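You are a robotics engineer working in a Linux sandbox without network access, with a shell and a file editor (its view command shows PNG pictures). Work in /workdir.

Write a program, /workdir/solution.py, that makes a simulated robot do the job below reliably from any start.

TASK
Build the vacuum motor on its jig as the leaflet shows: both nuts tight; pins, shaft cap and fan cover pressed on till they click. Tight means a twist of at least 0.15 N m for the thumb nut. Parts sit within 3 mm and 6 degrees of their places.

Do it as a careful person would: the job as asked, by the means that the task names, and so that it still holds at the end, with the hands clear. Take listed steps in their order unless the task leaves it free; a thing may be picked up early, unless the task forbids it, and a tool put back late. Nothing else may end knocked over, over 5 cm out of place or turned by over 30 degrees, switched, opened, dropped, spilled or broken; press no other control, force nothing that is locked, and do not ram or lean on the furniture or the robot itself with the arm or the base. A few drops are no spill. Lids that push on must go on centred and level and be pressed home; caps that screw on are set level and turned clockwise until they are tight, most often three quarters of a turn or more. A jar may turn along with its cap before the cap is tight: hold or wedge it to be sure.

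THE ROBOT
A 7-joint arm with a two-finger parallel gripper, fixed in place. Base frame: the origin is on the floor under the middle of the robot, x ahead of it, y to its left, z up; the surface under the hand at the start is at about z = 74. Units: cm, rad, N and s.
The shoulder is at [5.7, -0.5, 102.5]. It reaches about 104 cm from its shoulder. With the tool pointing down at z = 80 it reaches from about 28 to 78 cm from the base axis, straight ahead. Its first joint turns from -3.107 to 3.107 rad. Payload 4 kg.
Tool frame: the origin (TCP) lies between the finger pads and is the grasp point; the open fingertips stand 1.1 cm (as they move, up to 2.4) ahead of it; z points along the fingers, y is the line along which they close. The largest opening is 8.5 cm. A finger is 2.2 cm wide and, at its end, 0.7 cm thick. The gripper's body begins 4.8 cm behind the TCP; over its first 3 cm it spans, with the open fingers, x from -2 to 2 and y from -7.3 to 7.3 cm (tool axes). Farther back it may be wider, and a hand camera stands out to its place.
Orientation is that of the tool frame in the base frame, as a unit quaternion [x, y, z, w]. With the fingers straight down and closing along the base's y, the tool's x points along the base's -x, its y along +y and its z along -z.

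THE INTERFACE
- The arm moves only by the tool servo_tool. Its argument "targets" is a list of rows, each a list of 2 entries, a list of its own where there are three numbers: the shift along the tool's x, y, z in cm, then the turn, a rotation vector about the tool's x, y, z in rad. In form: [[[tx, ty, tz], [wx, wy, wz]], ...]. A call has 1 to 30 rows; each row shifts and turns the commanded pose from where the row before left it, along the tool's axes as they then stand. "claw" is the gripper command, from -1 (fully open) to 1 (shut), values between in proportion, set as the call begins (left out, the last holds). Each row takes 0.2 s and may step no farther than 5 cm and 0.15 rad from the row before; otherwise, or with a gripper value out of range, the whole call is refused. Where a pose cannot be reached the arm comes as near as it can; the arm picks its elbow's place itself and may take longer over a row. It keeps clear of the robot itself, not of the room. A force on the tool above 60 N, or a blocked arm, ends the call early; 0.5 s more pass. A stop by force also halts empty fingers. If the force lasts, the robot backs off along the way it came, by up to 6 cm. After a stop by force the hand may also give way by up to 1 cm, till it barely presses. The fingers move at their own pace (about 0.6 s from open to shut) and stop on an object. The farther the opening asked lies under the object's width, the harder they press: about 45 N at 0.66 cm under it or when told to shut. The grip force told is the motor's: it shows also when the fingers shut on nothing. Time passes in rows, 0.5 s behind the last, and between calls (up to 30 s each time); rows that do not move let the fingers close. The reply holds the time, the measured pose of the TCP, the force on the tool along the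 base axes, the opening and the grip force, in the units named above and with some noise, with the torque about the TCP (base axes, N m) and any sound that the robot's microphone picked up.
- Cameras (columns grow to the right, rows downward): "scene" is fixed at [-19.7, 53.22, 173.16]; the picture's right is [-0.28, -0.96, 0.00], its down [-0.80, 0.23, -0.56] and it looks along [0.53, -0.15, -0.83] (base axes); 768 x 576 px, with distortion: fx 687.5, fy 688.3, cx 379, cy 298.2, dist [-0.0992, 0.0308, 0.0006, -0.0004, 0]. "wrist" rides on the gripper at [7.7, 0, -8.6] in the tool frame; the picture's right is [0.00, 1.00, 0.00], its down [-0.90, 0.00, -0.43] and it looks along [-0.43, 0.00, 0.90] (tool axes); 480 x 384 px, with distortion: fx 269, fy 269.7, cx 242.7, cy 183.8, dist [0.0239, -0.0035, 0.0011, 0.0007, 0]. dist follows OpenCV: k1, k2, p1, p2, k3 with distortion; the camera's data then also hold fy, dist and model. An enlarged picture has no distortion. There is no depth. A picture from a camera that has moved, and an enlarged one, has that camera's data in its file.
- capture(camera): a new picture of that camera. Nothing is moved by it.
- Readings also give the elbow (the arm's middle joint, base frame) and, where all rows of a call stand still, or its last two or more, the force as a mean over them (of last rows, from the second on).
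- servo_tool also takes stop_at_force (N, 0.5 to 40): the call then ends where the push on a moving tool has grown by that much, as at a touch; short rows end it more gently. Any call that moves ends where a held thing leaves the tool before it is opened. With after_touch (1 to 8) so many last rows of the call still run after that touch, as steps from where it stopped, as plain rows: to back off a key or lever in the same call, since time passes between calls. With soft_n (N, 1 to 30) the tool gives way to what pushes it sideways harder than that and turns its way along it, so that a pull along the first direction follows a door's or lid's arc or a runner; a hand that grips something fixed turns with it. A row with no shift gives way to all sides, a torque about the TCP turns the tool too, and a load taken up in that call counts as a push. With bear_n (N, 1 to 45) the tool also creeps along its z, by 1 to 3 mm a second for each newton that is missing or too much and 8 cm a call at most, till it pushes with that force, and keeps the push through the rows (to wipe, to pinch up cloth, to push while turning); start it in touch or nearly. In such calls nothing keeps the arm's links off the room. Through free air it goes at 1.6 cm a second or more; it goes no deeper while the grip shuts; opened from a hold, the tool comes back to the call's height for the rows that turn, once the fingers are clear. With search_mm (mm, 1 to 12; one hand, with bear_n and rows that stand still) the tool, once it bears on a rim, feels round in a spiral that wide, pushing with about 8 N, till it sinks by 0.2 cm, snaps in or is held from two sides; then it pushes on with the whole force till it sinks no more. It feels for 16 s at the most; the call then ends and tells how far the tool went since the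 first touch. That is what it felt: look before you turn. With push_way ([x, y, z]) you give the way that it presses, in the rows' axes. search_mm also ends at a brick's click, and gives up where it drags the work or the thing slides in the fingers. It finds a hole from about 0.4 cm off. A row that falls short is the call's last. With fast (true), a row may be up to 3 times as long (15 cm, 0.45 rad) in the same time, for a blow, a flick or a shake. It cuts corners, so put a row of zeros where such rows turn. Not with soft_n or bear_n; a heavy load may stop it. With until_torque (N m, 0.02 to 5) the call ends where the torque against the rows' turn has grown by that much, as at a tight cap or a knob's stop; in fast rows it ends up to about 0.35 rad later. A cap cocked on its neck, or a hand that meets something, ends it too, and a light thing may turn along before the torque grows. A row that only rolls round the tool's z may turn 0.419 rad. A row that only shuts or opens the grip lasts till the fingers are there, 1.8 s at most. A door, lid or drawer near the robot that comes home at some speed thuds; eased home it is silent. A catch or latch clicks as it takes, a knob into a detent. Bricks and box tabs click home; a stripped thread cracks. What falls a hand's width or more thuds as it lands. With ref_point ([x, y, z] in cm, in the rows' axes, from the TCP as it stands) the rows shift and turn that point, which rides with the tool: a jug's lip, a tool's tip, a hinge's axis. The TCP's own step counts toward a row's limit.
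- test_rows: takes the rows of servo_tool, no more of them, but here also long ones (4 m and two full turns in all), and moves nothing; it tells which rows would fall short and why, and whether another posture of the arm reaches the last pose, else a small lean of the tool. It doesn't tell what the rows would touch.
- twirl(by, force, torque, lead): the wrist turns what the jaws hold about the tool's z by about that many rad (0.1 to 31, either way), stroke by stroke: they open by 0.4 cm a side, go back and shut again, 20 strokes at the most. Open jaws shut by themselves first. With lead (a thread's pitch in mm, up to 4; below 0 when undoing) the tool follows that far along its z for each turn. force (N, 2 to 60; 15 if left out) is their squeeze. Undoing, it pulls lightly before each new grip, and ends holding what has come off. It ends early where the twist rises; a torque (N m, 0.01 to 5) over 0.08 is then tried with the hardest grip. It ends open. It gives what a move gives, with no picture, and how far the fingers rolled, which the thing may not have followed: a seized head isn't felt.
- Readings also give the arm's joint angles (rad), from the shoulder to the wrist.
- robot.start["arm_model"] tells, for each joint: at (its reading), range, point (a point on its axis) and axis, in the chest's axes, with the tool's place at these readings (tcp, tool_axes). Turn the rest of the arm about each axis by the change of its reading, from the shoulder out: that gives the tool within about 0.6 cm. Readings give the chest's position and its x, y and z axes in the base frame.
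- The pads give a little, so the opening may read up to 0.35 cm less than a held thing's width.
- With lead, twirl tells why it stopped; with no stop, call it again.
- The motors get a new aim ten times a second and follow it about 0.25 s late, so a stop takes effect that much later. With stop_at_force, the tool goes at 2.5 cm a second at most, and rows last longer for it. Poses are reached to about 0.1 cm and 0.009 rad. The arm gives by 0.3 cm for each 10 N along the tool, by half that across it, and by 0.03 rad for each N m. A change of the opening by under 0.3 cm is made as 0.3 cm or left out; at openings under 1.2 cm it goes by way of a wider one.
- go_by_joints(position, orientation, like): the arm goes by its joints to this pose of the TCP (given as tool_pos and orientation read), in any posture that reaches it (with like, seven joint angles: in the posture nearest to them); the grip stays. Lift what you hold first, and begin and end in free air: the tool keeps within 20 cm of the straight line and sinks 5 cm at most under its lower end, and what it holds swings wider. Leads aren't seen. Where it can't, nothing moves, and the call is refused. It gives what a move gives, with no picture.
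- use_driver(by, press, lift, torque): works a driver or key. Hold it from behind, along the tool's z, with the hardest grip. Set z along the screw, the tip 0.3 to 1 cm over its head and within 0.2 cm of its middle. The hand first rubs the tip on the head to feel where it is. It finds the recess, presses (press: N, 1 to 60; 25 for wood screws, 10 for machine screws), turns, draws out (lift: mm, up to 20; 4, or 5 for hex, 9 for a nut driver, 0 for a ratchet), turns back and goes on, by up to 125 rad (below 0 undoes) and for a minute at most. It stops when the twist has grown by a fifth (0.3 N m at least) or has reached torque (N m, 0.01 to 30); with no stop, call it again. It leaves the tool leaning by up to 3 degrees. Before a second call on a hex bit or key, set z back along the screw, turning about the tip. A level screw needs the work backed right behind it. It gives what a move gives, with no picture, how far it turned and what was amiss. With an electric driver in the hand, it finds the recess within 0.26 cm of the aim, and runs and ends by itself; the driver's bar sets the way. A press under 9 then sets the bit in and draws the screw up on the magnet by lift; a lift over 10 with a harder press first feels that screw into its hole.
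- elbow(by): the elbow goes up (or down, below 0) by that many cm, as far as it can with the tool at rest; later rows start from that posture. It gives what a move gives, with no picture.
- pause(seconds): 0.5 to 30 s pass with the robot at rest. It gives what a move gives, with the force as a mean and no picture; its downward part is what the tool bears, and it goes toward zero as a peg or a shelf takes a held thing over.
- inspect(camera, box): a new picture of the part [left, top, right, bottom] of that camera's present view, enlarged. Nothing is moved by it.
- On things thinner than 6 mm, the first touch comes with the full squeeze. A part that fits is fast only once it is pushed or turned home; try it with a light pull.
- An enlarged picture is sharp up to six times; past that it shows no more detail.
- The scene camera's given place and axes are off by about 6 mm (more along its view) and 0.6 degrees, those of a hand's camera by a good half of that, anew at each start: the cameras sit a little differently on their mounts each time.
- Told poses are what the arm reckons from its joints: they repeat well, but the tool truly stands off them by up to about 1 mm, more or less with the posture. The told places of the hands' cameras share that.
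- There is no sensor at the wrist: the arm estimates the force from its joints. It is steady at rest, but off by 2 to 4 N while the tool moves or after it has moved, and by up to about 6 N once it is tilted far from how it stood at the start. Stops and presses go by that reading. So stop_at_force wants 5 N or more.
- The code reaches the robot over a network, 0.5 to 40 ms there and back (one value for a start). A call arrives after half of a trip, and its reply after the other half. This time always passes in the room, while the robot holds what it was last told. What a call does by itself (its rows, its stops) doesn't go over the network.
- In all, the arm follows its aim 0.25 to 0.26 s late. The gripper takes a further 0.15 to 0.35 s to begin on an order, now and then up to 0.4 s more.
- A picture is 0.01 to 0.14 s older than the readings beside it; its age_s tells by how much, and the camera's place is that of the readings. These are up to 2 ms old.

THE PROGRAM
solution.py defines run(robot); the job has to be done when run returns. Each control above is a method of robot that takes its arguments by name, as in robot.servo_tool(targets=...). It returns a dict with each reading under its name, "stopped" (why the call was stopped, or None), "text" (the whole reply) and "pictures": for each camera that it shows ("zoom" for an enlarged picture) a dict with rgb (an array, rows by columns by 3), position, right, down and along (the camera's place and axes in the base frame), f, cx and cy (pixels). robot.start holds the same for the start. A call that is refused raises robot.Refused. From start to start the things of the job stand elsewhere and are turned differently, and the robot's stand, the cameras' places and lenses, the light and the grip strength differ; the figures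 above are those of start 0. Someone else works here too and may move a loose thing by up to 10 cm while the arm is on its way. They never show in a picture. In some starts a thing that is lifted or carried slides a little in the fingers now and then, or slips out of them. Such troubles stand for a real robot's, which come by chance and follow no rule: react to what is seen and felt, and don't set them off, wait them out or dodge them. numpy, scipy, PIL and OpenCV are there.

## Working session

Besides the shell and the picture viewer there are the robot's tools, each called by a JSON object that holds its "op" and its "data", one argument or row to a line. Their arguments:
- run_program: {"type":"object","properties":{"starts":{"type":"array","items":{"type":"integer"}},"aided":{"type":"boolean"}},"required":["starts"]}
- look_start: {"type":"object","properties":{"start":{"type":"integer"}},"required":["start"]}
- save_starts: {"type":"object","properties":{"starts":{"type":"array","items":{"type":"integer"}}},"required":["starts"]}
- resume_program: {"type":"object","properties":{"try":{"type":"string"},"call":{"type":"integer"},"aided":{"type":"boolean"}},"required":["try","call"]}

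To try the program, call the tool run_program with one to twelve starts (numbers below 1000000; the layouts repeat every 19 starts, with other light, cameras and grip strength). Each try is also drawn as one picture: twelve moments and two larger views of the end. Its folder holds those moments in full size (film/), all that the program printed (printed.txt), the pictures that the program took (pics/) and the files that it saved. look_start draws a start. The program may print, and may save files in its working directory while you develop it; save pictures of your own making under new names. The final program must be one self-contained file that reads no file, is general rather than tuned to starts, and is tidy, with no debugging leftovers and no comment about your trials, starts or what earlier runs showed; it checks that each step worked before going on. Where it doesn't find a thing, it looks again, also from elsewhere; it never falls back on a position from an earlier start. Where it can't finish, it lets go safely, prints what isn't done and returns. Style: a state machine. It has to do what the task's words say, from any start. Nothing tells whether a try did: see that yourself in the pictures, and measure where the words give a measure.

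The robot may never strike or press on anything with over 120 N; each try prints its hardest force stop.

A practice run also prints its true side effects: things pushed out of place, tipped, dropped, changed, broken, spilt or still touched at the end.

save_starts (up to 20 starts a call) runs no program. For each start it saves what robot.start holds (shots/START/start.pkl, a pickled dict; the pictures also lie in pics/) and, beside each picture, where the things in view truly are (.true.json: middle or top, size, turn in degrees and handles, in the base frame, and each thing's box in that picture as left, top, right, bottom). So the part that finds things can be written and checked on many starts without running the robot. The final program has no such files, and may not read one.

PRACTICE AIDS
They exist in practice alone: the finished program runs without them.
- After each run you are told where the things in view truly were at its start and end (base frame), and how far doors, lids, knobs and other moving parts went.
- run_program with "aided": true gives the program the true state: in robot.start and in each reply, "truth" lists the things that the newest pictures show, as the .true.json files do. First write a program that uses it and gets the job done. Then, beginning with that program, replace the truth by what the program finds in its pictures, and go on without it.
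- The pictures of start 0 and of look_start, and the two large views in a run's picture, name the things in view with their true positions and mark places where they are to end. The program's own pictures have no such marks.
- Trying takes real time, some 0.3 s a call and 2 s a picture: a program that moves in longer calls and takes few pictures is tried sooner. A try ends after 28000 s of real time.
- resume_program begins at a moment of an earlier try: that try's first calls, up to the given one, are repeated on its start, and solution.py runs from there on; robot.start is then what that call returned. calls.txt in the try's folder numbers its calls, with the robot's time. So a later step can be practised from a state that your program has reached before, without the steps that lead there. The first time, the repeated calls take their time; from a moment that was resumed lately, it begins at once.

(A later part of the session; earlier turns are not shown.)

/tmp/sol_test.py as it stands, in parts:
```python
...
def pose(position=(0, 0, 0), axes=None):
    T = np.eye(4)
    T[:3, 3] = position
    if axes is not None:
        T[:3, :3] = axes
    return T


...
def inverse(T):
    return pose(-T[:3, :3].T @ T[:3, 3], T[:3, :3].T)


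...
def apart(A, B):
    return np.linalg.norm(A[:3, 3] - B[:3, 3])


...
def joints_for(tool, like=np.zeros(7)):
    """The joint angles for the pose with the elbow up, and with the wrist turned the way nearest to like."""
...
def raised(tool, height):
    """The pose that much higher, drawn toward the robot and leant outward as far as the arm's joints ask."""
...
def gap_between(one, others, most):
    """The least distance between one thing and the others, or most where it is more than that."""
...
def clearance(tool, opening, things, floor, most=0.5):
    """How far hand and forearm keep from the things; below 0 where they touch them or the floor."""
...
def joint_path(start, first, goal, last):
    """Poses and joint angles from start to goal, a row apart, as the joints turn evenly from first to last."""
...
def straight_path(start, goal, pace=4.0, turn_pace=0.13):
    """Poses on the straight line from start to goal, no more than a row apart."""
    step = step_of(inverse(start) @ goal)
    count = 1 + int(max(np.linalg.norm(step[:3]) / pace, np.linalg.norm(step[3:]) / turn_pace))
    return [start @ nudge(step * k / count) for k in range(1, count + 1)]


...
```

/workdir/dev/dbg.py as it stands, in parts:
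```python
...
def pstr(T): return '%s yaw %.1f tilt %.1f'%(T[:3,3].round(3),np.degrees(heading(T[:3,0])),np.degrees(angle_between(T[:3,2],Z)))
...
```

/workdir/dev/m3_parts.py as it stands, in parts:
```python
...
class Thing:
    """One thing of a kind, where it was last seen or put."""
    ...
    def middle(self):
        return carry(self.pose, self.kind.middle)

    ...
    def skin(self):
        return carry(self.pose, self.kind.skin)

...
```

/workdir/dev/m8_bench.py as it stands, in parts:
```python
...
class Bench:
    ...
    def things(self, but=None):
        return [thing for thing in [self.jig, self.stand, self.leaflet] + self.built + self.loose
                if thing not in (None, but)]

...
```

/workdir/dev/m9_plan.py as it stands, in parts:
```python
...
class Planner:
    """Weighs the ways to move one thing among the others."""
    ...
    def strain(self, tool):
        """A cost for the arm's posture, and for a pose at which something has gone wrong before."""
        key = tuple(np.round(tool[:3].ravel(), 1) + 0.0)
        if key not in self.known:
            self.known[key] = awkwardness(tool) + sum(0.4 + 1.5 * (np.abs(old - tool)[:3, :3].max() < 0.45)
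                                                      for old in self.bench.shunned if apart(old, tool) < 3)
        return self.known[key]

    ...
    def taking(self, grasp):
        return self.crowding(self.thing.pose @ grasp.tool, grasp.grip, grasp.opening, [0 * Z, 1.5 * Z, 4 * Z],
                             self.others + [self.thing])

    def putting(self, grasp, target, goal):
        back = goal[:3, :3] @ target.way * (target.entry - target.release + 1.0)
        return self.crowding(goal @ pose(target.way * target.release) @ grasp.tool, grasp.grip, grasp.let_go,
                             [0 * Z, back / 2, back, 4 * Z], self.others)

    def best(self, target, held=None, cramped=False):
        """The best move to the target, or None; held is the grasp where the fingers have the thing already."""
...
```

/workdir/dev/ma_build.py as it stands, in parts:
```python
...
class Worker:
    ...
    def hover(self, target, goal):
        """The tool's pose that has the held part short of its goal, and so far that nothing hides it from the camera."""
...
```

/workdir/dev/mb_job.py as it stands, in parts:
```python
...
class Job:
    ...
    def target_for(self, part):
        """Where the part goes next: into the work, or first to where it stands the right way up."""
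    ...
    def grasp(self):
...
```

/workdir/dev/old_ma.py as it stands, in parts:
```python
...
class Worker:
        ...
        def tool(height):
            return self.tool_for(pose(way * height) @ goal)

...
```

View /tmp/v/a.png

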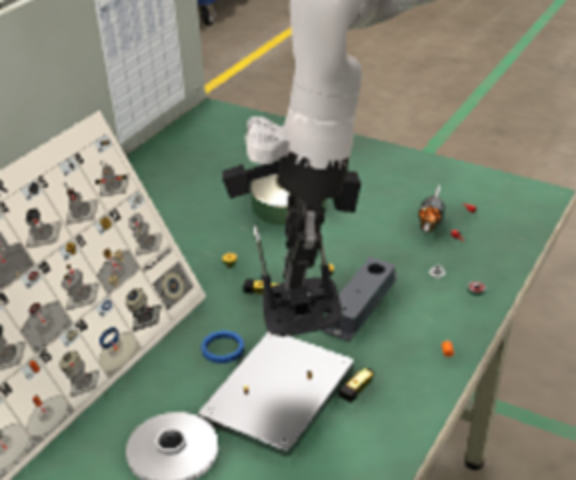

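```bash
cd /workdir; for s in 59:536:548 55:545:555; do IFS=: read n a b <<< $s; awk -v a="#$a" -v b="#$b" '$1==a{p=1} p&&/^#/{print} $1==b{exit}' runs/039_start$n/log.txt | sed -E 's/ +/ /g' | cut -c1-250; echo; done; grep -h twirl runs/039_start59/log.txt | sed -E 's/ +/ /g; s/\{.by[^}]*\}//' | cut -c1-200;  awk '/^STATE plan #91[01]/{p=1} p' runs/039_start42/log.txt | sed -E 's/ +/ /g' | cut -c1-200 | head -34
```

```text
#536 servo 7 {'stop_at_force': 10} t 1028.7 [59.47, 26.9, 89.75] F [-3.4, -1.4, 5.9] o 2.21 q 
#537 servo 1 {'claw': 0.29} t 1030.2 [59.46, 26.9, 89.73] F [-0.2, -0.2, 1.3] o 3.07 q 
#538 servo 3 {'stop_at_force': 12} t 1031.3 [59.52, 26.89, 90.37] F [-0.3, 0.3, 0.2] o 3.07 q 
#539 servo 4 {'stop_at_force': 12} t 1032.6 [59.43, 26.93, 89.35] F [-0.1, -0.1, 2.2] o 3.07 q 
#540 twirl 0 {'by': 31.0, 'lead': 0.8, 'torque': 0.25} t 1094.8 [59.44, 26.85, 89.08] F [-0.5, -0.2, -0.2] o 3.29 q {'fingers rolled': 15.708, 'strokes': 6}
#541 servo 26 {'stop_at_force': 12} t 1100.5 [59.47, 26.81, 89.38] F [-0.3, 0.6, -0.4] o 3.29 q 
#542 servo 2 {'stop_at_force': 12} t 1101.4 [59.45, 26.95, 89.36] F [-0.7, -0.6, 0.1] o 3.29 q 
#543 twirl 0 {'by': 31.0, 'lead': 0.8, 'torque': 0.25} t 1162.7 [59.41, 26.95, 89.26] F [-0.6, 0.3, 0.0] o 3.36 q {'fingers rolled': 15.708, 'strokes': 6}
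#544 servo 26 {'stop_at_force': 12} t 1164.9 [59.4, 27.02, 89.32] F [0.1, -0.7, 1.0] o 3.36 q {'out of reach, approached as far as the arm can': 'row 6 (row 6: joint 7 at its end (1 is at the shoulder); short by 0.0 cm and 0.087 rad)'}
#545 servo 21 {'stop_at_force': 12} t 1165.6 [59.4, 27.0, 89.34] F [0.4, 0.6, 0.6] o 3.36 q {'out of reach, approached as far as the arm can': 'row 1 (row 1: joint 7 at its end (1 is at the shoulder); short by 0.0 cm and 0.122 rad)'}
#546 servo 21 {'stop_at_force': 12} t 1166.3 [59.4, 27.0, 89.31] F [0.4, 0.8, 0.8] o 3.36 q {'out of reach, approached as far as the arm can': 'row 1 (row 1: joint 7 at its end (1 is at the shoulder); short by 0.0 cm and 0.122 rad)'}
#547 twirl 0 {'by': 31.0, 'lead': 0.8, 'torque': 0.25} t 1176.1 [55.39, 29.49, 88.04] F [-0.5, 1.7, 2.7] o 2.88 q [1.0, 1.2, 1.4, 1.1, -1.1, 1.7, 0.1] the force on the tool passed its limit at 86 N (the readings are from after the stop); the commande
#548 servo 14 {'stop_at_force': 12} t 1178.6 [57.16, 28.03, 88.53] F [-6.2, 1.1, 1.7] o 3.29 q [1.0, 1.1, 1.4, 1.2, -1.1, 1.6, 0.4] stopped in row 10: the force on the tool changed by as much as was asked; the commanded pose now lies on the row's lin

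#545 servo 3 {'stop_at_force': 15} t 1033.0 [48.84, 37.59, 91.23] F [-2.5, 0.0, 1.8] o 2.15 q 
#546 servo 7 {'stop_at_force': 10} t 1034.9 [48.8, 37.55, 89.7] F [-0.7, 0.2, 4.3] o 2.15 q 
#547 servo 1 {'claw': 0.29} t 1036.0 [48.82, 37.55, 89.56] F [-1.1, 0.9, 2.3] o 3.03 q 
#548 servo 3 {'stop_at_force': 12} t 1037.1 [48.82, 37.58, 90.33] F [-1.3, 0.9, -0.4] o 3.03 q 
#549 servo 4 {'stop_at_force': 12} t 1038.4 [48.85, 37.59, 89.38] F [-1.5, 0.8, 1.5] o 3.03 q 
#550 twirl 0 {'by': 31.0, 'lead': 0.8, 'torque': 0.25} t 1099.9 [48.74, 37.47, 89.2] F [-1.3, -1.7, 1.1] o 3.26 q {'fingers rolled': 15.882, 'strokes': 6}
#551 servo 24 {'stop_at_force': 12} t 1102.1 [48.77, 37.49, 89.23] F [-2.2, 0.5, 1.0] o 3.26 q {'out of reach, approached as far as the arm can': 'row 6 (row 6: joint 7 at its end (1 is at the shoulder); short by 0.0 cm and 0.122 rad)'}
#552 servo 20 {'stop_at_force': 12} t 1102.8 [48.78, 37.47, 89.25] F [-2.2, 0.6, 1.0] o 3.26 q {'out of reach, approached as far as the arm can': 'row 1 (row 1: joint 7 at its end (1 is at the shoulder); short by 0.0 cm and 0.122 rad)'}
#553 servo 20 {'stop_at_force': 12} t 1103.5 [48.78, 37.47, 89.25] F [-2.2, 0.6, 1.0] o 3.26 q {'out of reach, approached as far as the arm can': 'row 1 (row 1: joint 7 at its end (1 is at the shoulder); short by 0.0 cm and 0.122 rad)'}
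#554 twirl 0 {'by': 31.0, 'lead': 0.8, 'torque': 0.25} t 1113.5 [46.43, 38.54, 88.81] F [-2.3, 0.5, -0.8] o 0.22 q [1.3, 1.1, 1.5, 1.3, -1.1, 1.6, 0.1] the force on the tool passed its limit at 75 N (the readings are from after the stop); the command
#555 servo 3 t 1114.6 [46.5, 38.39, 93.89] F [-2.3, 1.4, 1.1] o 3.55 q 

#540 twirl 0  t 1094.8 [59.44, 26.85, 89.08] F [-0.5, -0.2, -0.2] o 3.29 q {'fingers rolled': 15.708, 'strokes': 6}
#543 twirl 0  t 1162.7 [59.41, 26.95, 89.26] F [-0.6, 0.3, 0.0] o 3.36 q {'fingers rolled': 15.708, 'strokes': 6}
#547 twirl 0  t 1176.1 [55.39, 29.49, 88.04] F [-0.5, 1.7, 2.7] o 2.88 q [1.0, 1.2, 1.4, 1.1, -1.1, 1.7, 0.1] the force on the tool passed its limit at 86 N (the readings are from after the stop); the
#549 twirl 0  t 1181.0 [57.23, 28.03, 88.61] F [0.2, 0.6, 1.1] o 0.0 q [1.0, 1.1, 1.4, 1.2, -1.1, 1.6, 0.4] the jaws are shut, and hold nothing {'fingers rolled': 0.0, 'strokes': 0}
#577 twirl 0  t 1256.6 [59.43, 26.85, 89.4] F [0.0, 0.6, 0.4] o 3.24 q [0.6, 0.8, 0.3, 1.1, -0.3, 1.2, -1.4] the twist at the wrist rose to the torque asked for {'fingers rolled': 5.62, 'strokes': 4}
#579 twirl 0  t 1271.5 [59.42, 26.83, 89.42] F [-0.2, -0.7, 0.4] o 3.24 q [0.5, 0.8, -0.0, 1.1, 0.0, 1.2, -0.2] the twist at the wrist rose to the torque asked for {'fingers rolled': 0.035, 'strokes':
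#608 twirl 0  t 1386.6 [54.41, 21.86, 89.27] F [-1.2, 0.3, 0.0] o 3.24 q {'fingers rolled': 16.057, 'strokes': 6}
#612 twirl 0  t 1459.8 [54.51, 21.99, 89.16] F [-1.1, -0.1, 0.0] o 3.24 q {'fingers rolled': 15.359, 'strokes': 6}
#616 twirl 0  t 1511.4 [54.49, 21.95, 89.11] F [-0.3, -0.1, 1.3] o 3.36 q [0.6, 0.7, 0.3, 1.4, -0.2, 1.1, -0.2] the twist at the wrist rose to the torque asked for {'fingers rolled': 6.597, 'strokes':
#618 twirl 0  t 1524.0 [54.44, 21.88, 89.38] F [-0.4, -0.2, 1.4] o 3.24 q [0.5, 0.7, 0.2, 1.4, -0.1, 1.1, 0.2] the twist at the wrist rose to the torque asked for {'fingers rolled': 0.035, 'strokes': 
STATE plan #911 [fan cover] fan cover 
PLAN fan cover -> mat cost 6.13 w 4.34 tilts 75 75 [104.2 24.6 76.7] [24. 60. 74.] cpu 1.1
STATE grasp #911 [fan cover] fan cover 
#912 servo 1 {'claw': -0.25} t 1973.7 [90.89, 6.13, 84.97] F [0.6, -1.6, 0.6] o 5.34 q 
#913 servo 3 t 1975.0 [90.79, 6.23, 91.0] F [0.2, -2.3, 0.6] o 5.34 q 
#914 go_by 0 {'like': [-0.08, 1.4, -0.47, 0.63, -0.03, 0.3, 0.65]} t 1978.4 [98.28, 12.16, 79.44] F [-1.2, -0.8, 1.8] o 5.34 q [-0.1, 1.4, -0.5, 0.7, -0.1, 0.3, 0.7] 
#915 go_by 0 {'like': [0.24, 1.35, 0.0, 0.64, 0.15, -0.16, -0.14]} t 1981.4 [102.69, 24.24, 90.95] F [-1.3, -1.3, 1.2] o 5.34 q [0.2, 1.4, -0.0, 0.6, 0.2, -0.2, -0.1] 
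#916 servo 3 t 1982.5 [102.68, 24.23, 84.06] F [-1.4, -0.1, 2.5] o 5.34 q 
FIT f0917_370 take fan cover step [-0.077 0.033 -0.001 -0. -0. -0. ] borne 0.73 [104.085 24.618 73.981] yaw -0.0 tilt 0.0
#918 servo 2 {'stop_at_force': 15} t 1984.4 [102.66, 24.19, 81.57] F [-1.3, -1.0, 3.9] o 5.34 q 
#919 servo 4 {'stop_at_force': 12} t 1985.8 [102.63, 24.3, 80.13] F [0.0, -2.3, 4.0] o 5.34 q 
#920 servo 1 {'claw': 1.0} t 1987.4 [102.62, 24.27, 80.1] F [-0.2, -2.0, 4.2] o 4.33 q 
FIT f0921_371 trace fan cover step [ 0.024 -0.025 -0.002 -0. 0. -0. ] borne 0.67 [104.102 24.617 73.979] yaw -0.0 tilt 0.0
FIT f0921_372 trace fan cover step [ 0.012 0.027 0.001 -0. -0. -0.001] borne 0.67 [104.094 24.616 73.988] yaw 0.0 tilt 0.0
FIT f0921_373 trace fan cover step [ 0.012 0.027 0.001 -0.001 -0. -0.001] borne 0.67 [104.095 24.612 73.988] yaw 0.0 tilt 0.1
#922 servo 2 t 1988.6 [102.78, 24.32, 84.02] F [-0.3, -1.1, 2.8] o 4.33 q 
STATE carry #922 [fan cover] fan cover 
SAY fan cover: the arm finds no way there
STATE recover #922 [fan cover] fan cover the arm finds no way there
STATE put_down #922 [fan cover] fan cover 
SAY fan cover: the arm finds no way there
STATE recover #922 [fan cover] fan cover the arm finds no way there
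STATE put_down #922 [fan cover] fan cover 
SAY fan cover: the arm finds no way there
STATE recover #922 [fan cover] fan cover the arm finds no way there
STATE put_down #922 [fan cover] fan cover 
SAY fan cover: the arm finds no way there
STATE recover #922 [fan cover] fan cover the arm finds no way there
STATE put_down #922 [fan cover] fan cover 
SAY fan cover: the arm finds no way there
STATE recover #922 [fan cover] fan cover the arm finds no way there
STATE put_down #922 [fan cover] fan cover 
SAY fan cover: the arm finds no way there
STATE recover #922 [fan cover] fan cover the arm finds no way there
```

```bash
cd /workdir/dev; cat > _t.py <<'EOF'
import dbg
from dbg import *
job,n,name=load('../runs/039_start42/states/0922_carry.pkl'); arm,b,w,m=job.arm,job.bench,job.worker,job.move
goal=w.hover(m.target,m.goal); things=b.things(but=arm.held)
print(pstr(goal),joints_for(goal),arm.joints)
def why(tool,margin):
    load=Thing(arm.held.kind,tool@inverse(arm.pose)@arm.held.pose)
    r=[t.kind.name+'L' for t in things if gap_between(load,[t],margin)<margin]+['floorL']*int(load.skin[:,2].min()<b.floor+margin)
    return r+[t.kind.name for t in things if clearance(tool,arm.opening,[t],0,margin)<margin]+['floor']*int(clearance(tool,arm.opening,[],b.floor+margin,margin)<0)
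for lift in (0,6,14,25):
    height=max(min(arm.aim[2,3],b.floor+20),goal[2,3])+lift
    up,over=(raised(t,max(height-t[2,3],0)) for t in (arm.aim,goal))
    first=arm.joints+joints_for(up,arm.joints)-joints_for(arm.aim,arm.joints)
    across,angles=joint_path(up,first,over,joints_for(over,joints_for(goal)))
    ends=straight_path(up,arm.aim,2.0)[:-1]+straight_path(over,goal,2.0)[:-1]
    print(lift,len(across),angles[0].round(1),angles[-1].round(1),[(k,across[k][:3,3].round(0).tolist(),r) for k,t in enumerate(across) if (r:=why(t,.6))][:3],[r for t in ends if (r:=why(t,.01))])
EOF
./py _t.py; cd ..;  awk '/^STATE grasp #2[12]/{p=1} /^STATE search/&&p{exit} p' runs/039_start45/log.txt | sed -E 's/ +/ /g' | cut -c1-220 | tail -22;  awk '/^STATE search #348/{p=1} /^STATE search #368/{exit} p' runs/039_start55/log.txt | sed -E 's/ +/ /g' | cut -c1-220 | grep -v "^#3[45]"
```

```text
[25.056 58.935 82.094] yaw 134.9 tilt 104.9 [ 0.754  1.214  0.     1.401 -1.41   1.363  2.602] [ 0.239  1.482  0.012  0.564  0.126 -0.222 -0.129]
0 24 [ 0.2  1.5  0.   0.6  0.1 -0.2 -0.1] [ 0.8  1.2  0.   1.4 -1.4  1.4  2.6] [(1, [101.0, 26.0, 81.0], ['floorL']), (2, [99.0, 27.0, 78.0], ['floorL']), (3, [97.0, 28.0, 76.0], ['floorL', 'leaflet', 'floor'])] []
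6 24 [ 0.2  1.4  0.   0.6  0.2 -0.2 -0.2] [ 0.8  1.1  0.   1.5 -1.4  1.4  2.5] [(2, [99.0, 27.0, 85.0], ['leaflet']), (3, [97.0, 29.0, 82.0], ['floorL', 'leaflet']), (4, [94.0, 30.0, 80.0], ['floorL', 'leaflet'])] []
14 24 [ 0.2  1.3  0.   0.6  0.4 -0.1 -0.4] [ 0.8  0.9  0.   1.5 -1.4  1.4  2.4] [(3, [97.0, 28.0, 91.0], ['leaflet']), (4, [95.0, 30.0, 88.0], ['leafletL', 'leaflet']), (5, [92.0, 31.0, 86.0], ['leafletL', 'leaflet'])] []
25 23 [ 0.2  1.2  0.   0.5 -0.1  0.2  0.1] [ 0.8  0.7  0.   1.4 -1.3  1.5  2.1] [(3, [96.0, 32.0, 103.0], ['leafletL']), (4, [94.0, 34.0, 101.0], ['leafletL', 'leaflet']), (5, [91.0, 37.0, 99.0], ['leafletL', 'leaflet'])] []
STATE grasp #219 [rotor] rotor 
#220 servo 1 {'claw': 0.58} t 411.3 [68.46, -6.88, 93.19] F [-0.4, -1.1, -2.8] o 1.76 q 
#221 servo 12 t 414.6 [77.73, 1.28, 92.08] F [-0.8, -0.8, -0.6] o 1.76 q 
FIT f0222_074 take rotor step [-0.056 0.003 0. -0. 0. 0. ] borne 0.54 [77.927 1.271 74.397] yaw -74.7 tilt 0.1
#223 servo 2 {'stop_at_force': 15} t 416.4 [77.64, 1.24, 89.56] F [0.0, -0.9, -1.4] o 1.76 q 
#224 servo 5 {'stop_at_force': 12} t 418.0 [77.63, 1.24, 88.05] F [-1.1, 0.0, -1.1] o 1.76 q 
#225 servo 1 {'claw': 1.0} t 419.1 [77.63, 1.24, 88.05] F [-1.0, 0.1, -1.2] o 0.8 q 
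FIT f0226_075 trace rotor step [-0.019 0.008 -0.001 -0. 0. -0. ] borne 0.41 [77.908 1.275 74.396] yaw -74.7 tilt 0.1
FIT f0226_076 trace rotor step [-0.014 -0.006 0.001 -0. -0.001 0.001] borne 0.44 [77.907 1.271 74.402] yaw -74.7 tilt 0.1
FIT f0226_077 trace rotor step [-0.015 -0.009 0. -0.001 -0.001 0.001] borne 0.44 [77.905 1.26 74.402] yaw -74.7 tilt 0.1
#227 servo 3 t 420.3 [77.66, 1.21, 93.18] F [0.2, -0.3, -2.5] o 0.0 q [0.2, 0.9, 0.5, 0.9, -0.5, 1.2, 0.2] stopped in row 3: the held thing left the tool; the commanded pose is now the measured one {'stopped in row 3': '
SAY rotor: the rotor left the fingers
STATE recover #227 [rotor] rotor the rotor left the fingers
#228 servo 1 {'claw': 1.0} t 421.0 [77.66, 1.21, 93.2] F [0.0, 0.2, -2.6] o 0.0 q 
#229 servo 3 t 422.1 [77.66, 1.21, 97.18] F [0.9, -0.8, -2.7] o 0.0 q 
```

```bash
cd /workdir; awk '/^STATE locate #34[0-9]/{p=1} /^STATE search #36[89]/{exit} p' runs/039_start55/log.txt | sed -E 's/ +/ /g' | cut -c1-200 | grep -v "^#3[45]" | head -40; cd dev; ./py look.py 039 55 0.5 357_146 2>&1 | tail -1; cat look.py
```

```text
STATE locate #342 [second lock pin] lock pin 
FIT f0347_140 recognise lock pin step [-0.233 -0.924 0.001 0. 0. 0.114] borne -0.00 [67.813 29.036 74.545] yaw 160.6 tilt 90.0
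FIT f0347_141 recognise lock pin step [ 0.039 0.016 -0. 0. 0. 0.005] borne -0.00 [64.3 31.511 74.544] yaw -26.1 tilt 90.0
FIT f0349_142 recognise lock pin step [-0.06 -0.483 -0.002 -0. -0. 0.083] borne 0.02 [67.973 29.439 74.542] yaw 152.9 tilt 90.0
FIT f0349_143 recognise lock pin step [-0.092 -0.455 -0.002 0. 0. -0.021] borne 0.06 [64.183 31.07 74.542] yaw -27.2 tilt 90.0
STATE search #349 [second lock pin] lock pin 
FOUND [('lock pin', [73.7, 32.2, 74.5], np.float64(-0.0))] missing [] cpu 0.9
STATE choose #353 [second lock pin] lock pin 
STATE locate #353 [second lock pin] lock pin 
FIT f0357_144 recognise lock pin step [-0.075 -0.102 0.028 0. 0. -0.001] borne 0.62 [74.879 32.052 74.565] yaw -179.9 tilt 90.0
FIT f0357_145 recognise lock pin step [-0.077 -0.089 0.01 -0. -0. -0.015] borne 0.28 [70.788 32.118 74.547] yaw 176.6 tilt 90.0
HUNT f0357_146 lock pin 2.0 borne 0.73 [74.864 32.049 74.741] yaw 135.7 tilt 89.3 cpu 7
FIT f0357_147 recognise lock pin step [ 0.011 0.007 0.02 0. 0. -0.005] borne 0.61 [74.875 32.049 74.556] yaw 89.2 tilt 90.0
FIT f0357_148 recognise lock pin step [ 0.009 0.011 0.011 -0. 0. -0.007] borne 0.28 [70.783 32.102 74.547] yaw -90.9 tilt 90.0
STATE plan #357 [second lock pin] lock pin 
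PLAN lock pin -> socket cost 2.59 w 1.17 tilts 29 60 [73.6 32.1 74.8] [59.6 19.7 75.6] cpu 0.7
STATE grasp #357 [second lock pin] lock pin 
FIT f0360_149 take lock pin step [ 0.036 -0.065 -0. 0. 0. -0.005] borne 0.78 [74.9 31.977 74.741] yaw 135.4 tilt 89.3
#361 servo 2 {'stop_at_force': 15} t 710.8 [71.86, 31.99, 78.4] F [-2.2, 0.3, 0.1] o 2.18 q 
#362 servo 4 {'stop_at_force': 12} t 712.1 [71.88, 31.95, 76.94] F [-1.7, -0.8, 0.3] o 2.18 q 
#363 servo 1 {'claw': 1.0} t 713.2 [71.94, 32.01, 77.1] F [-0.5, 0.3, -1.1] o 0.0 q [0.6, 1.0, 0.0, 1.3, 0.5, 0.5, -1.0] stopped in row 1: the force on the tool passed its limit at 60 N (the readings 
#364 servo 1 {'claw': 0.49} t 714.3 [71.94, 32.01, 77.1] F [-0.4, 0.3, -1.1] o 2.18 q 
SAY second lock pin: the fingers did not get the lock pin
STATE recover #364 [second lock pin] lock pin the fingers did not get the lock pin
#365 servo 3 t 715.4 [71.93, 31.95, 81.14] F [-1.3, 1.0, 1.6] o 2.18 q 
STATE choose #365 [second lock pin] lock pin 
STATE locate #365 [second lock pin] lock pin 
#366 servo 6 t 717.4 [68.85, 29.66, 85.19] F [-1.7, 0.8, 0.7] o 2.18 q 
FIT f0367_150 recognise lock pin step [-0.04 -0.019 0. -0. -0. 0. ] borne 0.00 [74.861 32.005 74.742] yaw 135.5 tilt 89.3
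FIT f0367_151 recognise lock pin step [-0.014 -0.018 0. -0. -0. -0.001] borne 0.00 [70.797 32.061 74.791] yaw -44.6 tilt 90.7
#368 servo 11 t 720.4 [69.63, 23.2, 81.28] F [-2.3, -0.1, 0.1] o 2.18 q 
FIT f0369_152 recognise lock pin step [-0.006 -0.022 -0. -0. -0. -0. ] borne 0.00 [74.895 32.001 74.742] yaw 135.4 tilt 89.3
FIT f0369_153 recognise lock pin step [-0.011 -0.01 -0. -0. 0. -0.002] borne 0.00 [70.8 32.069 74.791] yaw -44.7 tilt 90.7
IndexError: list index out of range
from dbg import *
import glob
# look.py run start scale fitnumber... : overlays of fit results drawn after enlarging -> /tmp/v/f.png
def big(p,things,k=2,others=()):
    im=cv2.resize(np.ascontiguousarray((255*(p.rgb[...,::-1]/255.)**.75).astype(np.uint8)),None,fx=k,fy=k,interpolation=cv2.INTER_CUBIC)
    for t in things:
        E=shown_edges(t,p,others)
        for u in (p.project(carry(t.pose,E[:,:3]))+.5)*k-.5: cv2.circle(im,(int(round(u[0]*8)),int(round(u[1]*8))),8,(255,0,255),-1,cv2.LINE_AA,3)
    return im
if __name__=='__main__':
    ims=[]
    for n in sys.argv[4:]:
        f=glob.glob('../runs/%s_start%s/fits/f%s*.pkl'%(sys.argv[1],sys.argv[2],n)); f.sort()
        th,ps,sp,ot,ab,r=pickle.load(open(f[0],'rb')); ims+=[big(p,[Thing(th.kind,r[0])],float(sys.argv[3]),[o for o in ot if o is not th]) for p in ps]
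    w=max(1,int(1600/ims[0].shape[1])); w=min(w,len(ims)); ims=[cv2.resize(i,ims[0].shape[1::-1]) for i in ims]; ims+=[ims[0]*0]*(-len(ims)%w)
    cv2.imwrite('/tmp/v/f.png',np.vstack([np.hstack(ims[k:k+w]) for k in range(0,len(ims),w)]))
```

```bash
cd /workdir; awk '/INJECTED drop of bearing/{p=1} p' runs/039_start37/log.txt | sed -E 's/ +/ /g' | cut -c1-200 | grep -v "^#5" | tail -24; ls runs/039_start37 runs/039_start37/fits | tail -22 | tr '\n' ' '; dmesg 2>/dev/null | tail -3; ls -la --time-style=full-iso runs/039_start*/log.txt | awk '{print $7,$9}'
```

```text
FIT f0567_241 sight work step [ 0.008 -0.017 -0.038 -0. -0. 0. ] borne 0.55 [ 0.018 -0.039 -0.038] yaw 0.0 tilt 0.0
FIT f0567_242 examine bearing step [-0.089 -0.039 -0.797 0. -0.001 -0. ] borne 0.49 [56.866 24.283 85.215] yaw 14.6 tilt 0.1
FIT f0567_243 examine bearing step [-0.024 -0.017 -0.223 -0.001 -0.001 -0. ] borne 0.30 [56.931 24.303 86.764] yaw 14.6 tilt 0.1
FIT f0567_244 examine bearing step [-0.002 0.024 0.656 0.007 0.001 0. ] borne 0.37 [56.952 24.347 88.618] yaw 14.6 tilt 0.5
FIT f0567_245 examine bearing step [-0.072 -0.011 0.271 -0.003 0.001 0. ] borne 0.39 [56.882 24.307 89.208] yaw 14.6 tilt 0.2
FIT f0567_246 examine bearing step [-0.085 -0.003 -0.17 -0. -0.007 0. ] borne 0.42 [56.872 24.316 89.742] yaw 14.6 tilt 0.4
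FIT f0567_247 examine bearing step [-0.067 0.064 -0.949 -0. 0.033 -0. ] borne 0.47 [56.874 24.386 85.063] yaw 14.6 tilt 1.9
FIT f0567_248 examine bearing step [-0.027 -0.04 0.058 0.005 0.003 -0. ] borne 0.48 [56.847 24.348 85.121] yaw 14.6 tilt 2.1
FIT f0567_249 examine bearing step [-0.01 -0.094 -1.757 -0.043 -0.017 -0.001] borne 0.47 [56.952 24.209 85.23 ] yaw 14.6 tilt 2.6
FIT f0567_250 examine bearing step [-0.055 0.018 -0.013 0.003 -0.001 0. ] borne 0.50 [56.897 24.229 85.217] yaw 14.6 tilt 2.5
FIT f0567_251 examine bearing step [ 0.009 0.171 -2.892 0.106 0.019 0. ] borne 0.50 [56.956 24.533 85.072] yaw 14.6 tilt 6.2
FIT f0567_252 examine bearing step [ 0.007 0.02 -0.027 0.001 0. 0. ] borne 0.51 [56.963 24.554 85.045] yaw 14.6 tilt 6.3
FIT f0567_253 examine bearing step [ 0.003 0.04 -0.22 0.063 -0.027 -0. ] borne 0.36 [56.968 24.384 88.718] yaw 14.5 tilt 4.0
FIT f0567_254 examine bearing step [ 0.007 -0.004 -0.1 -0.002 -0.004 -0. ] borne 0.38 [56.977 24.379 88.618] yaw 14.5 tilt 4.0
FIT f0567_255 examine bearing step [-0.122 -0.046 -0.338 -0.109 0.101 0.001] borne 0.46 [56.793 24.23 89.578] yaw 14.4 tilt 8.5
FIT f0567_256 examine bearing step [ 0.028 0.01 -0.324 0.002 -0.008 0. ] borne 0.42 [56.824 24.241 89.254] yaw 14.4 tilt 8.1
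SAY upper bearing: the bearing sits askew
STATE recover #567 [upper bearing] bearing the bearing sits askew
STATE choose #568 [upper bearing] bearing 
STATE locate #568 [upper bearing] bearing 
FIT f0573_257 recognise bearing step [-0.113 -0.079 0.001 -0. 0. 0.001] borne 0.44 [56.85 24.475 85.084] yaw 14.6 tilt 6.3
STATE plan #573 [upper bearing] bearing 
SAY upper bearing: there is no way to move the bearing
STATE recover #573 [upper bearing] bearing there is no way to move the bearing
f0553_240.pkl f0567_241.pkl f0567_242.pkl f0567_243.pkl f0567_244.pkl f0567_245.pkl f0567_246.pkl f0567_247.pkl f0567_248.pkl f0567_249.pkl f0567_250.pkl f0567_251.pkl f0567_252.pkl f0567_253.pkl f0567_254.pkl f0567_255.pkl f0567_256.pkl f0573_257.pkl find0056.pkl find0091.pkl find0221.pkl find0367.pkl 22:11:07.807062728 runs/039_start37/log.txt
22:05:37.433687142 runs/039_start42/log.txt
21:49:39.617614836 runs/039_start44/log.txt
21:25:29.051593896 runs/039_start45/log.txt
22:11:27.560426559 runs/039_start55/log.txt
22:02:56.992548938 runs/039_start59/log.txt
```

```bash
cd /workdir; ls -la --time-style=full-iso runs/039_start37/states | awk '{print substr($7,1,8),$9}' | tail -12; ls -la --time-style=full-iso runs/039_start37 runs/039_start55| awk '{print $6,substr($7,1,8),$9}'; cd dev; ./py look.py 039 37 1 0567_242
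```

```text
21:26:03 0534_choose.pkl
21:26:11 0536_grasp.pkl
21:26:09 0536_plan.pkl
21:26:23 0544_carry.pkl
21:26:28 0547_recover.pkl
21:26:29 0549_check.pkl
21:26:37 0553_press.pkl
21:27:07 0563_check.pkl
21:27:16 0567_recover.pkl
21:27:18 0568_choose.pkl
21:27:25 0573_plan.pkl
22:11:07 0573_recover.pkl
  
  
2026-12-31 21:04:47 .
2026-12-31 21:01:04 ..
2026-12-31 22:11:07 .link
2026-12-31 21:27:25 fits
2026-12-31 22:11:07 log.txt
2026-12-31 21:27:25 pics
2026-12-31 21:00:15 printed.txt
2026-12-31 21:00:15 solution.py
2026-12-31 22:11:07 states
  
  
  
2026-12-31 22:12:25 .
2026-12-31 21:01:04 ..
1970-01-01 00:00:00 calls.txt
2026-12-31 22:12:25 film
1970-01-01 00:00:00 film.png
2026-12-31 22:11:27 fits
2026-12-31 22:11:27 log.txt
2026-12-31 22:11:26 pics
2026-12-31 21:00:16 printed.txt
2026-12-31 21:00:15 solution.py
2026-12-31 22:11:27 states
```

View /tmp/v/f.png

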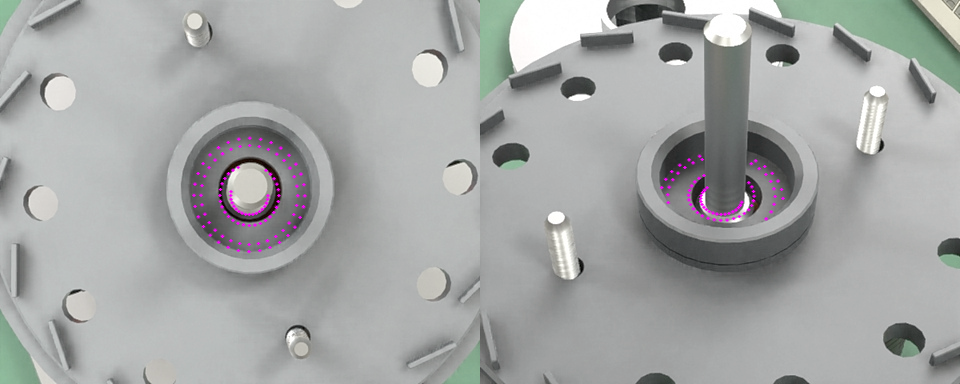

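```bash
cd /workdir; awk '/^STATE plan #2[89]/{p=1} /first lock pin: done/{exit} p' runs/039_start59/log.txt | grep -E "^(PLAN|CHECK|SAY|STATE (search|recover)|INSERTED|FIT.*(recog|take))" | sed -E 's/ +/ /g' | cut -c1-190 | head -24; ls runs/039_start59/states | grep -E "030[0-9]"; cd dev; cat > _t.py <<'EOF'
import dbg,glob
from dbg import *
for f in glob.glob('../runs/039_start59/states/030[23]_plan.pkl')+glob.glob('../runs/039_start42/states/037[23]_plan.pkl'):
    job,n,name=load(f); b=job.bench; p=job.part; t=job.target_for(p)
    m=Planner(b,p,b.things(but=p)).best(t); print(f,pstr(p.pose),m and (m.cost,m.grasp.cost), 'stand',pstr(b.stand.pose))
    if m: pl=Planner(b,p,b.things(but=p)); print(pl.taking(m.grasp),pl.putting(m.grasp,t,m.goal),pl.strain(p.pose@m.grasp.tool),pl.strain(m.goal@m.grasp.tool))
    print(b.stand.pose[:3,:3].T@(p.pose[:3,3]-b.stand.pose[:3,3]),[(o.kind.name,o.middle.round(1).tolist()) for o in b.loose if o is not p and apart(o.pose,p.pose)<9])
EOF
./py _t.py
```

```text
PLAN lock pin -> socket cost 3.72 w 1.17 tilts 15 75 [58.8 -6.6 74.6] [70.2 9. 75.7] cpu 74.9
FIT f0283_122 take lock pin step [-0.054 0.036 0.001 0. 0. -0.002] borne 0.68 [57.498 -6.353 74.598] yaw 21.4 tilt 90.0
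INSERTED h 0.80 aside 0.00 tilt 0.003
CHECK stand h -0.06 aside 0.05 tilt 0.008 plan
PLAN lock pin -> mat cost 2.25 w 1.17 tilts 15 15 [70.3 9. 76.9] [31.5 48. 74. ] cpu 13.3
FIT f0308_133 take lock pin step [-0.068 0.002 0.001 0. -0. -0.003] borne 0.70 [70.175 8.993 75.655] yaw 74.9 tilt 0.5
INSERTED h -0.05 aside 0.03 tilt 0.002
FIT f0322_139 recognise lock pin step [ 0.067 0.12 0. -0. 0. 0. ] borne 0.77 [31.556 48.118 74.01 ] yaw 135.0 tilt 0.5
FIT f0322_140 recognise lock pin step [ 0.067 0.106 0.001 -0. 0. 0. ] borne 0.73 [31.589 48.111 78.1 ] yaw -44.9 tilt 179.5
PLAN lock pin -> first lock pin cost 0.27 w 1.17 tilts 0 0 [31.6 48.1 75.3] [60.3 21.1 78.2] cpu 0.6
FIT f0325_141 take lock pin step [-0.035 -0.055 0.001 -0. -0. 0. ] borne 0.66 [31.522 48.063 74.011] yaw 135.0 tilt 0.5
INSERTED h 0.52 aside 0.09 tilt 0.007
CHECK first lock pin h 0.63 aside 0.03 tilt 0.008 press
CHECK first lock pin h -0.00 aside 0.03 tilt 0.009 accept
0303_grasp.pkl
0303_plan.pkl
../runs/039_start59/states/0303_plan.pkl [70.243  8.991 75.655] yaw 75.0 tilt 0.5 (np.float64(2.7605014625447133), np.float64(0.2591212696186109)) stand [71.063  8.186 74.068] yaw -45.1 tilt 0.0
1.0177727407867763 0.8301984210355483 0.36836552757304186 0.28369132970126987
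[-1.149 -0.011  1.586] [('collar', [69.7, 1.3, 74.4])]
../runs/039_start42/states/0373_plan.pkl [70.201  8.987 75.616] yaw 60.1 tilt 0.6 (np.float64(3.763441918595226), np.float64(0.23162688225578432)) stand [71.077  8.105 74.031] yaw -45.0 tilt 0.0
1.0184799693227773 0.46633396711038466 0.9993433889659791 1.0511736845943969
[-1.243  0.004  1.585] [('thumb nut', [62.4, 13.1, 74.8])]
```

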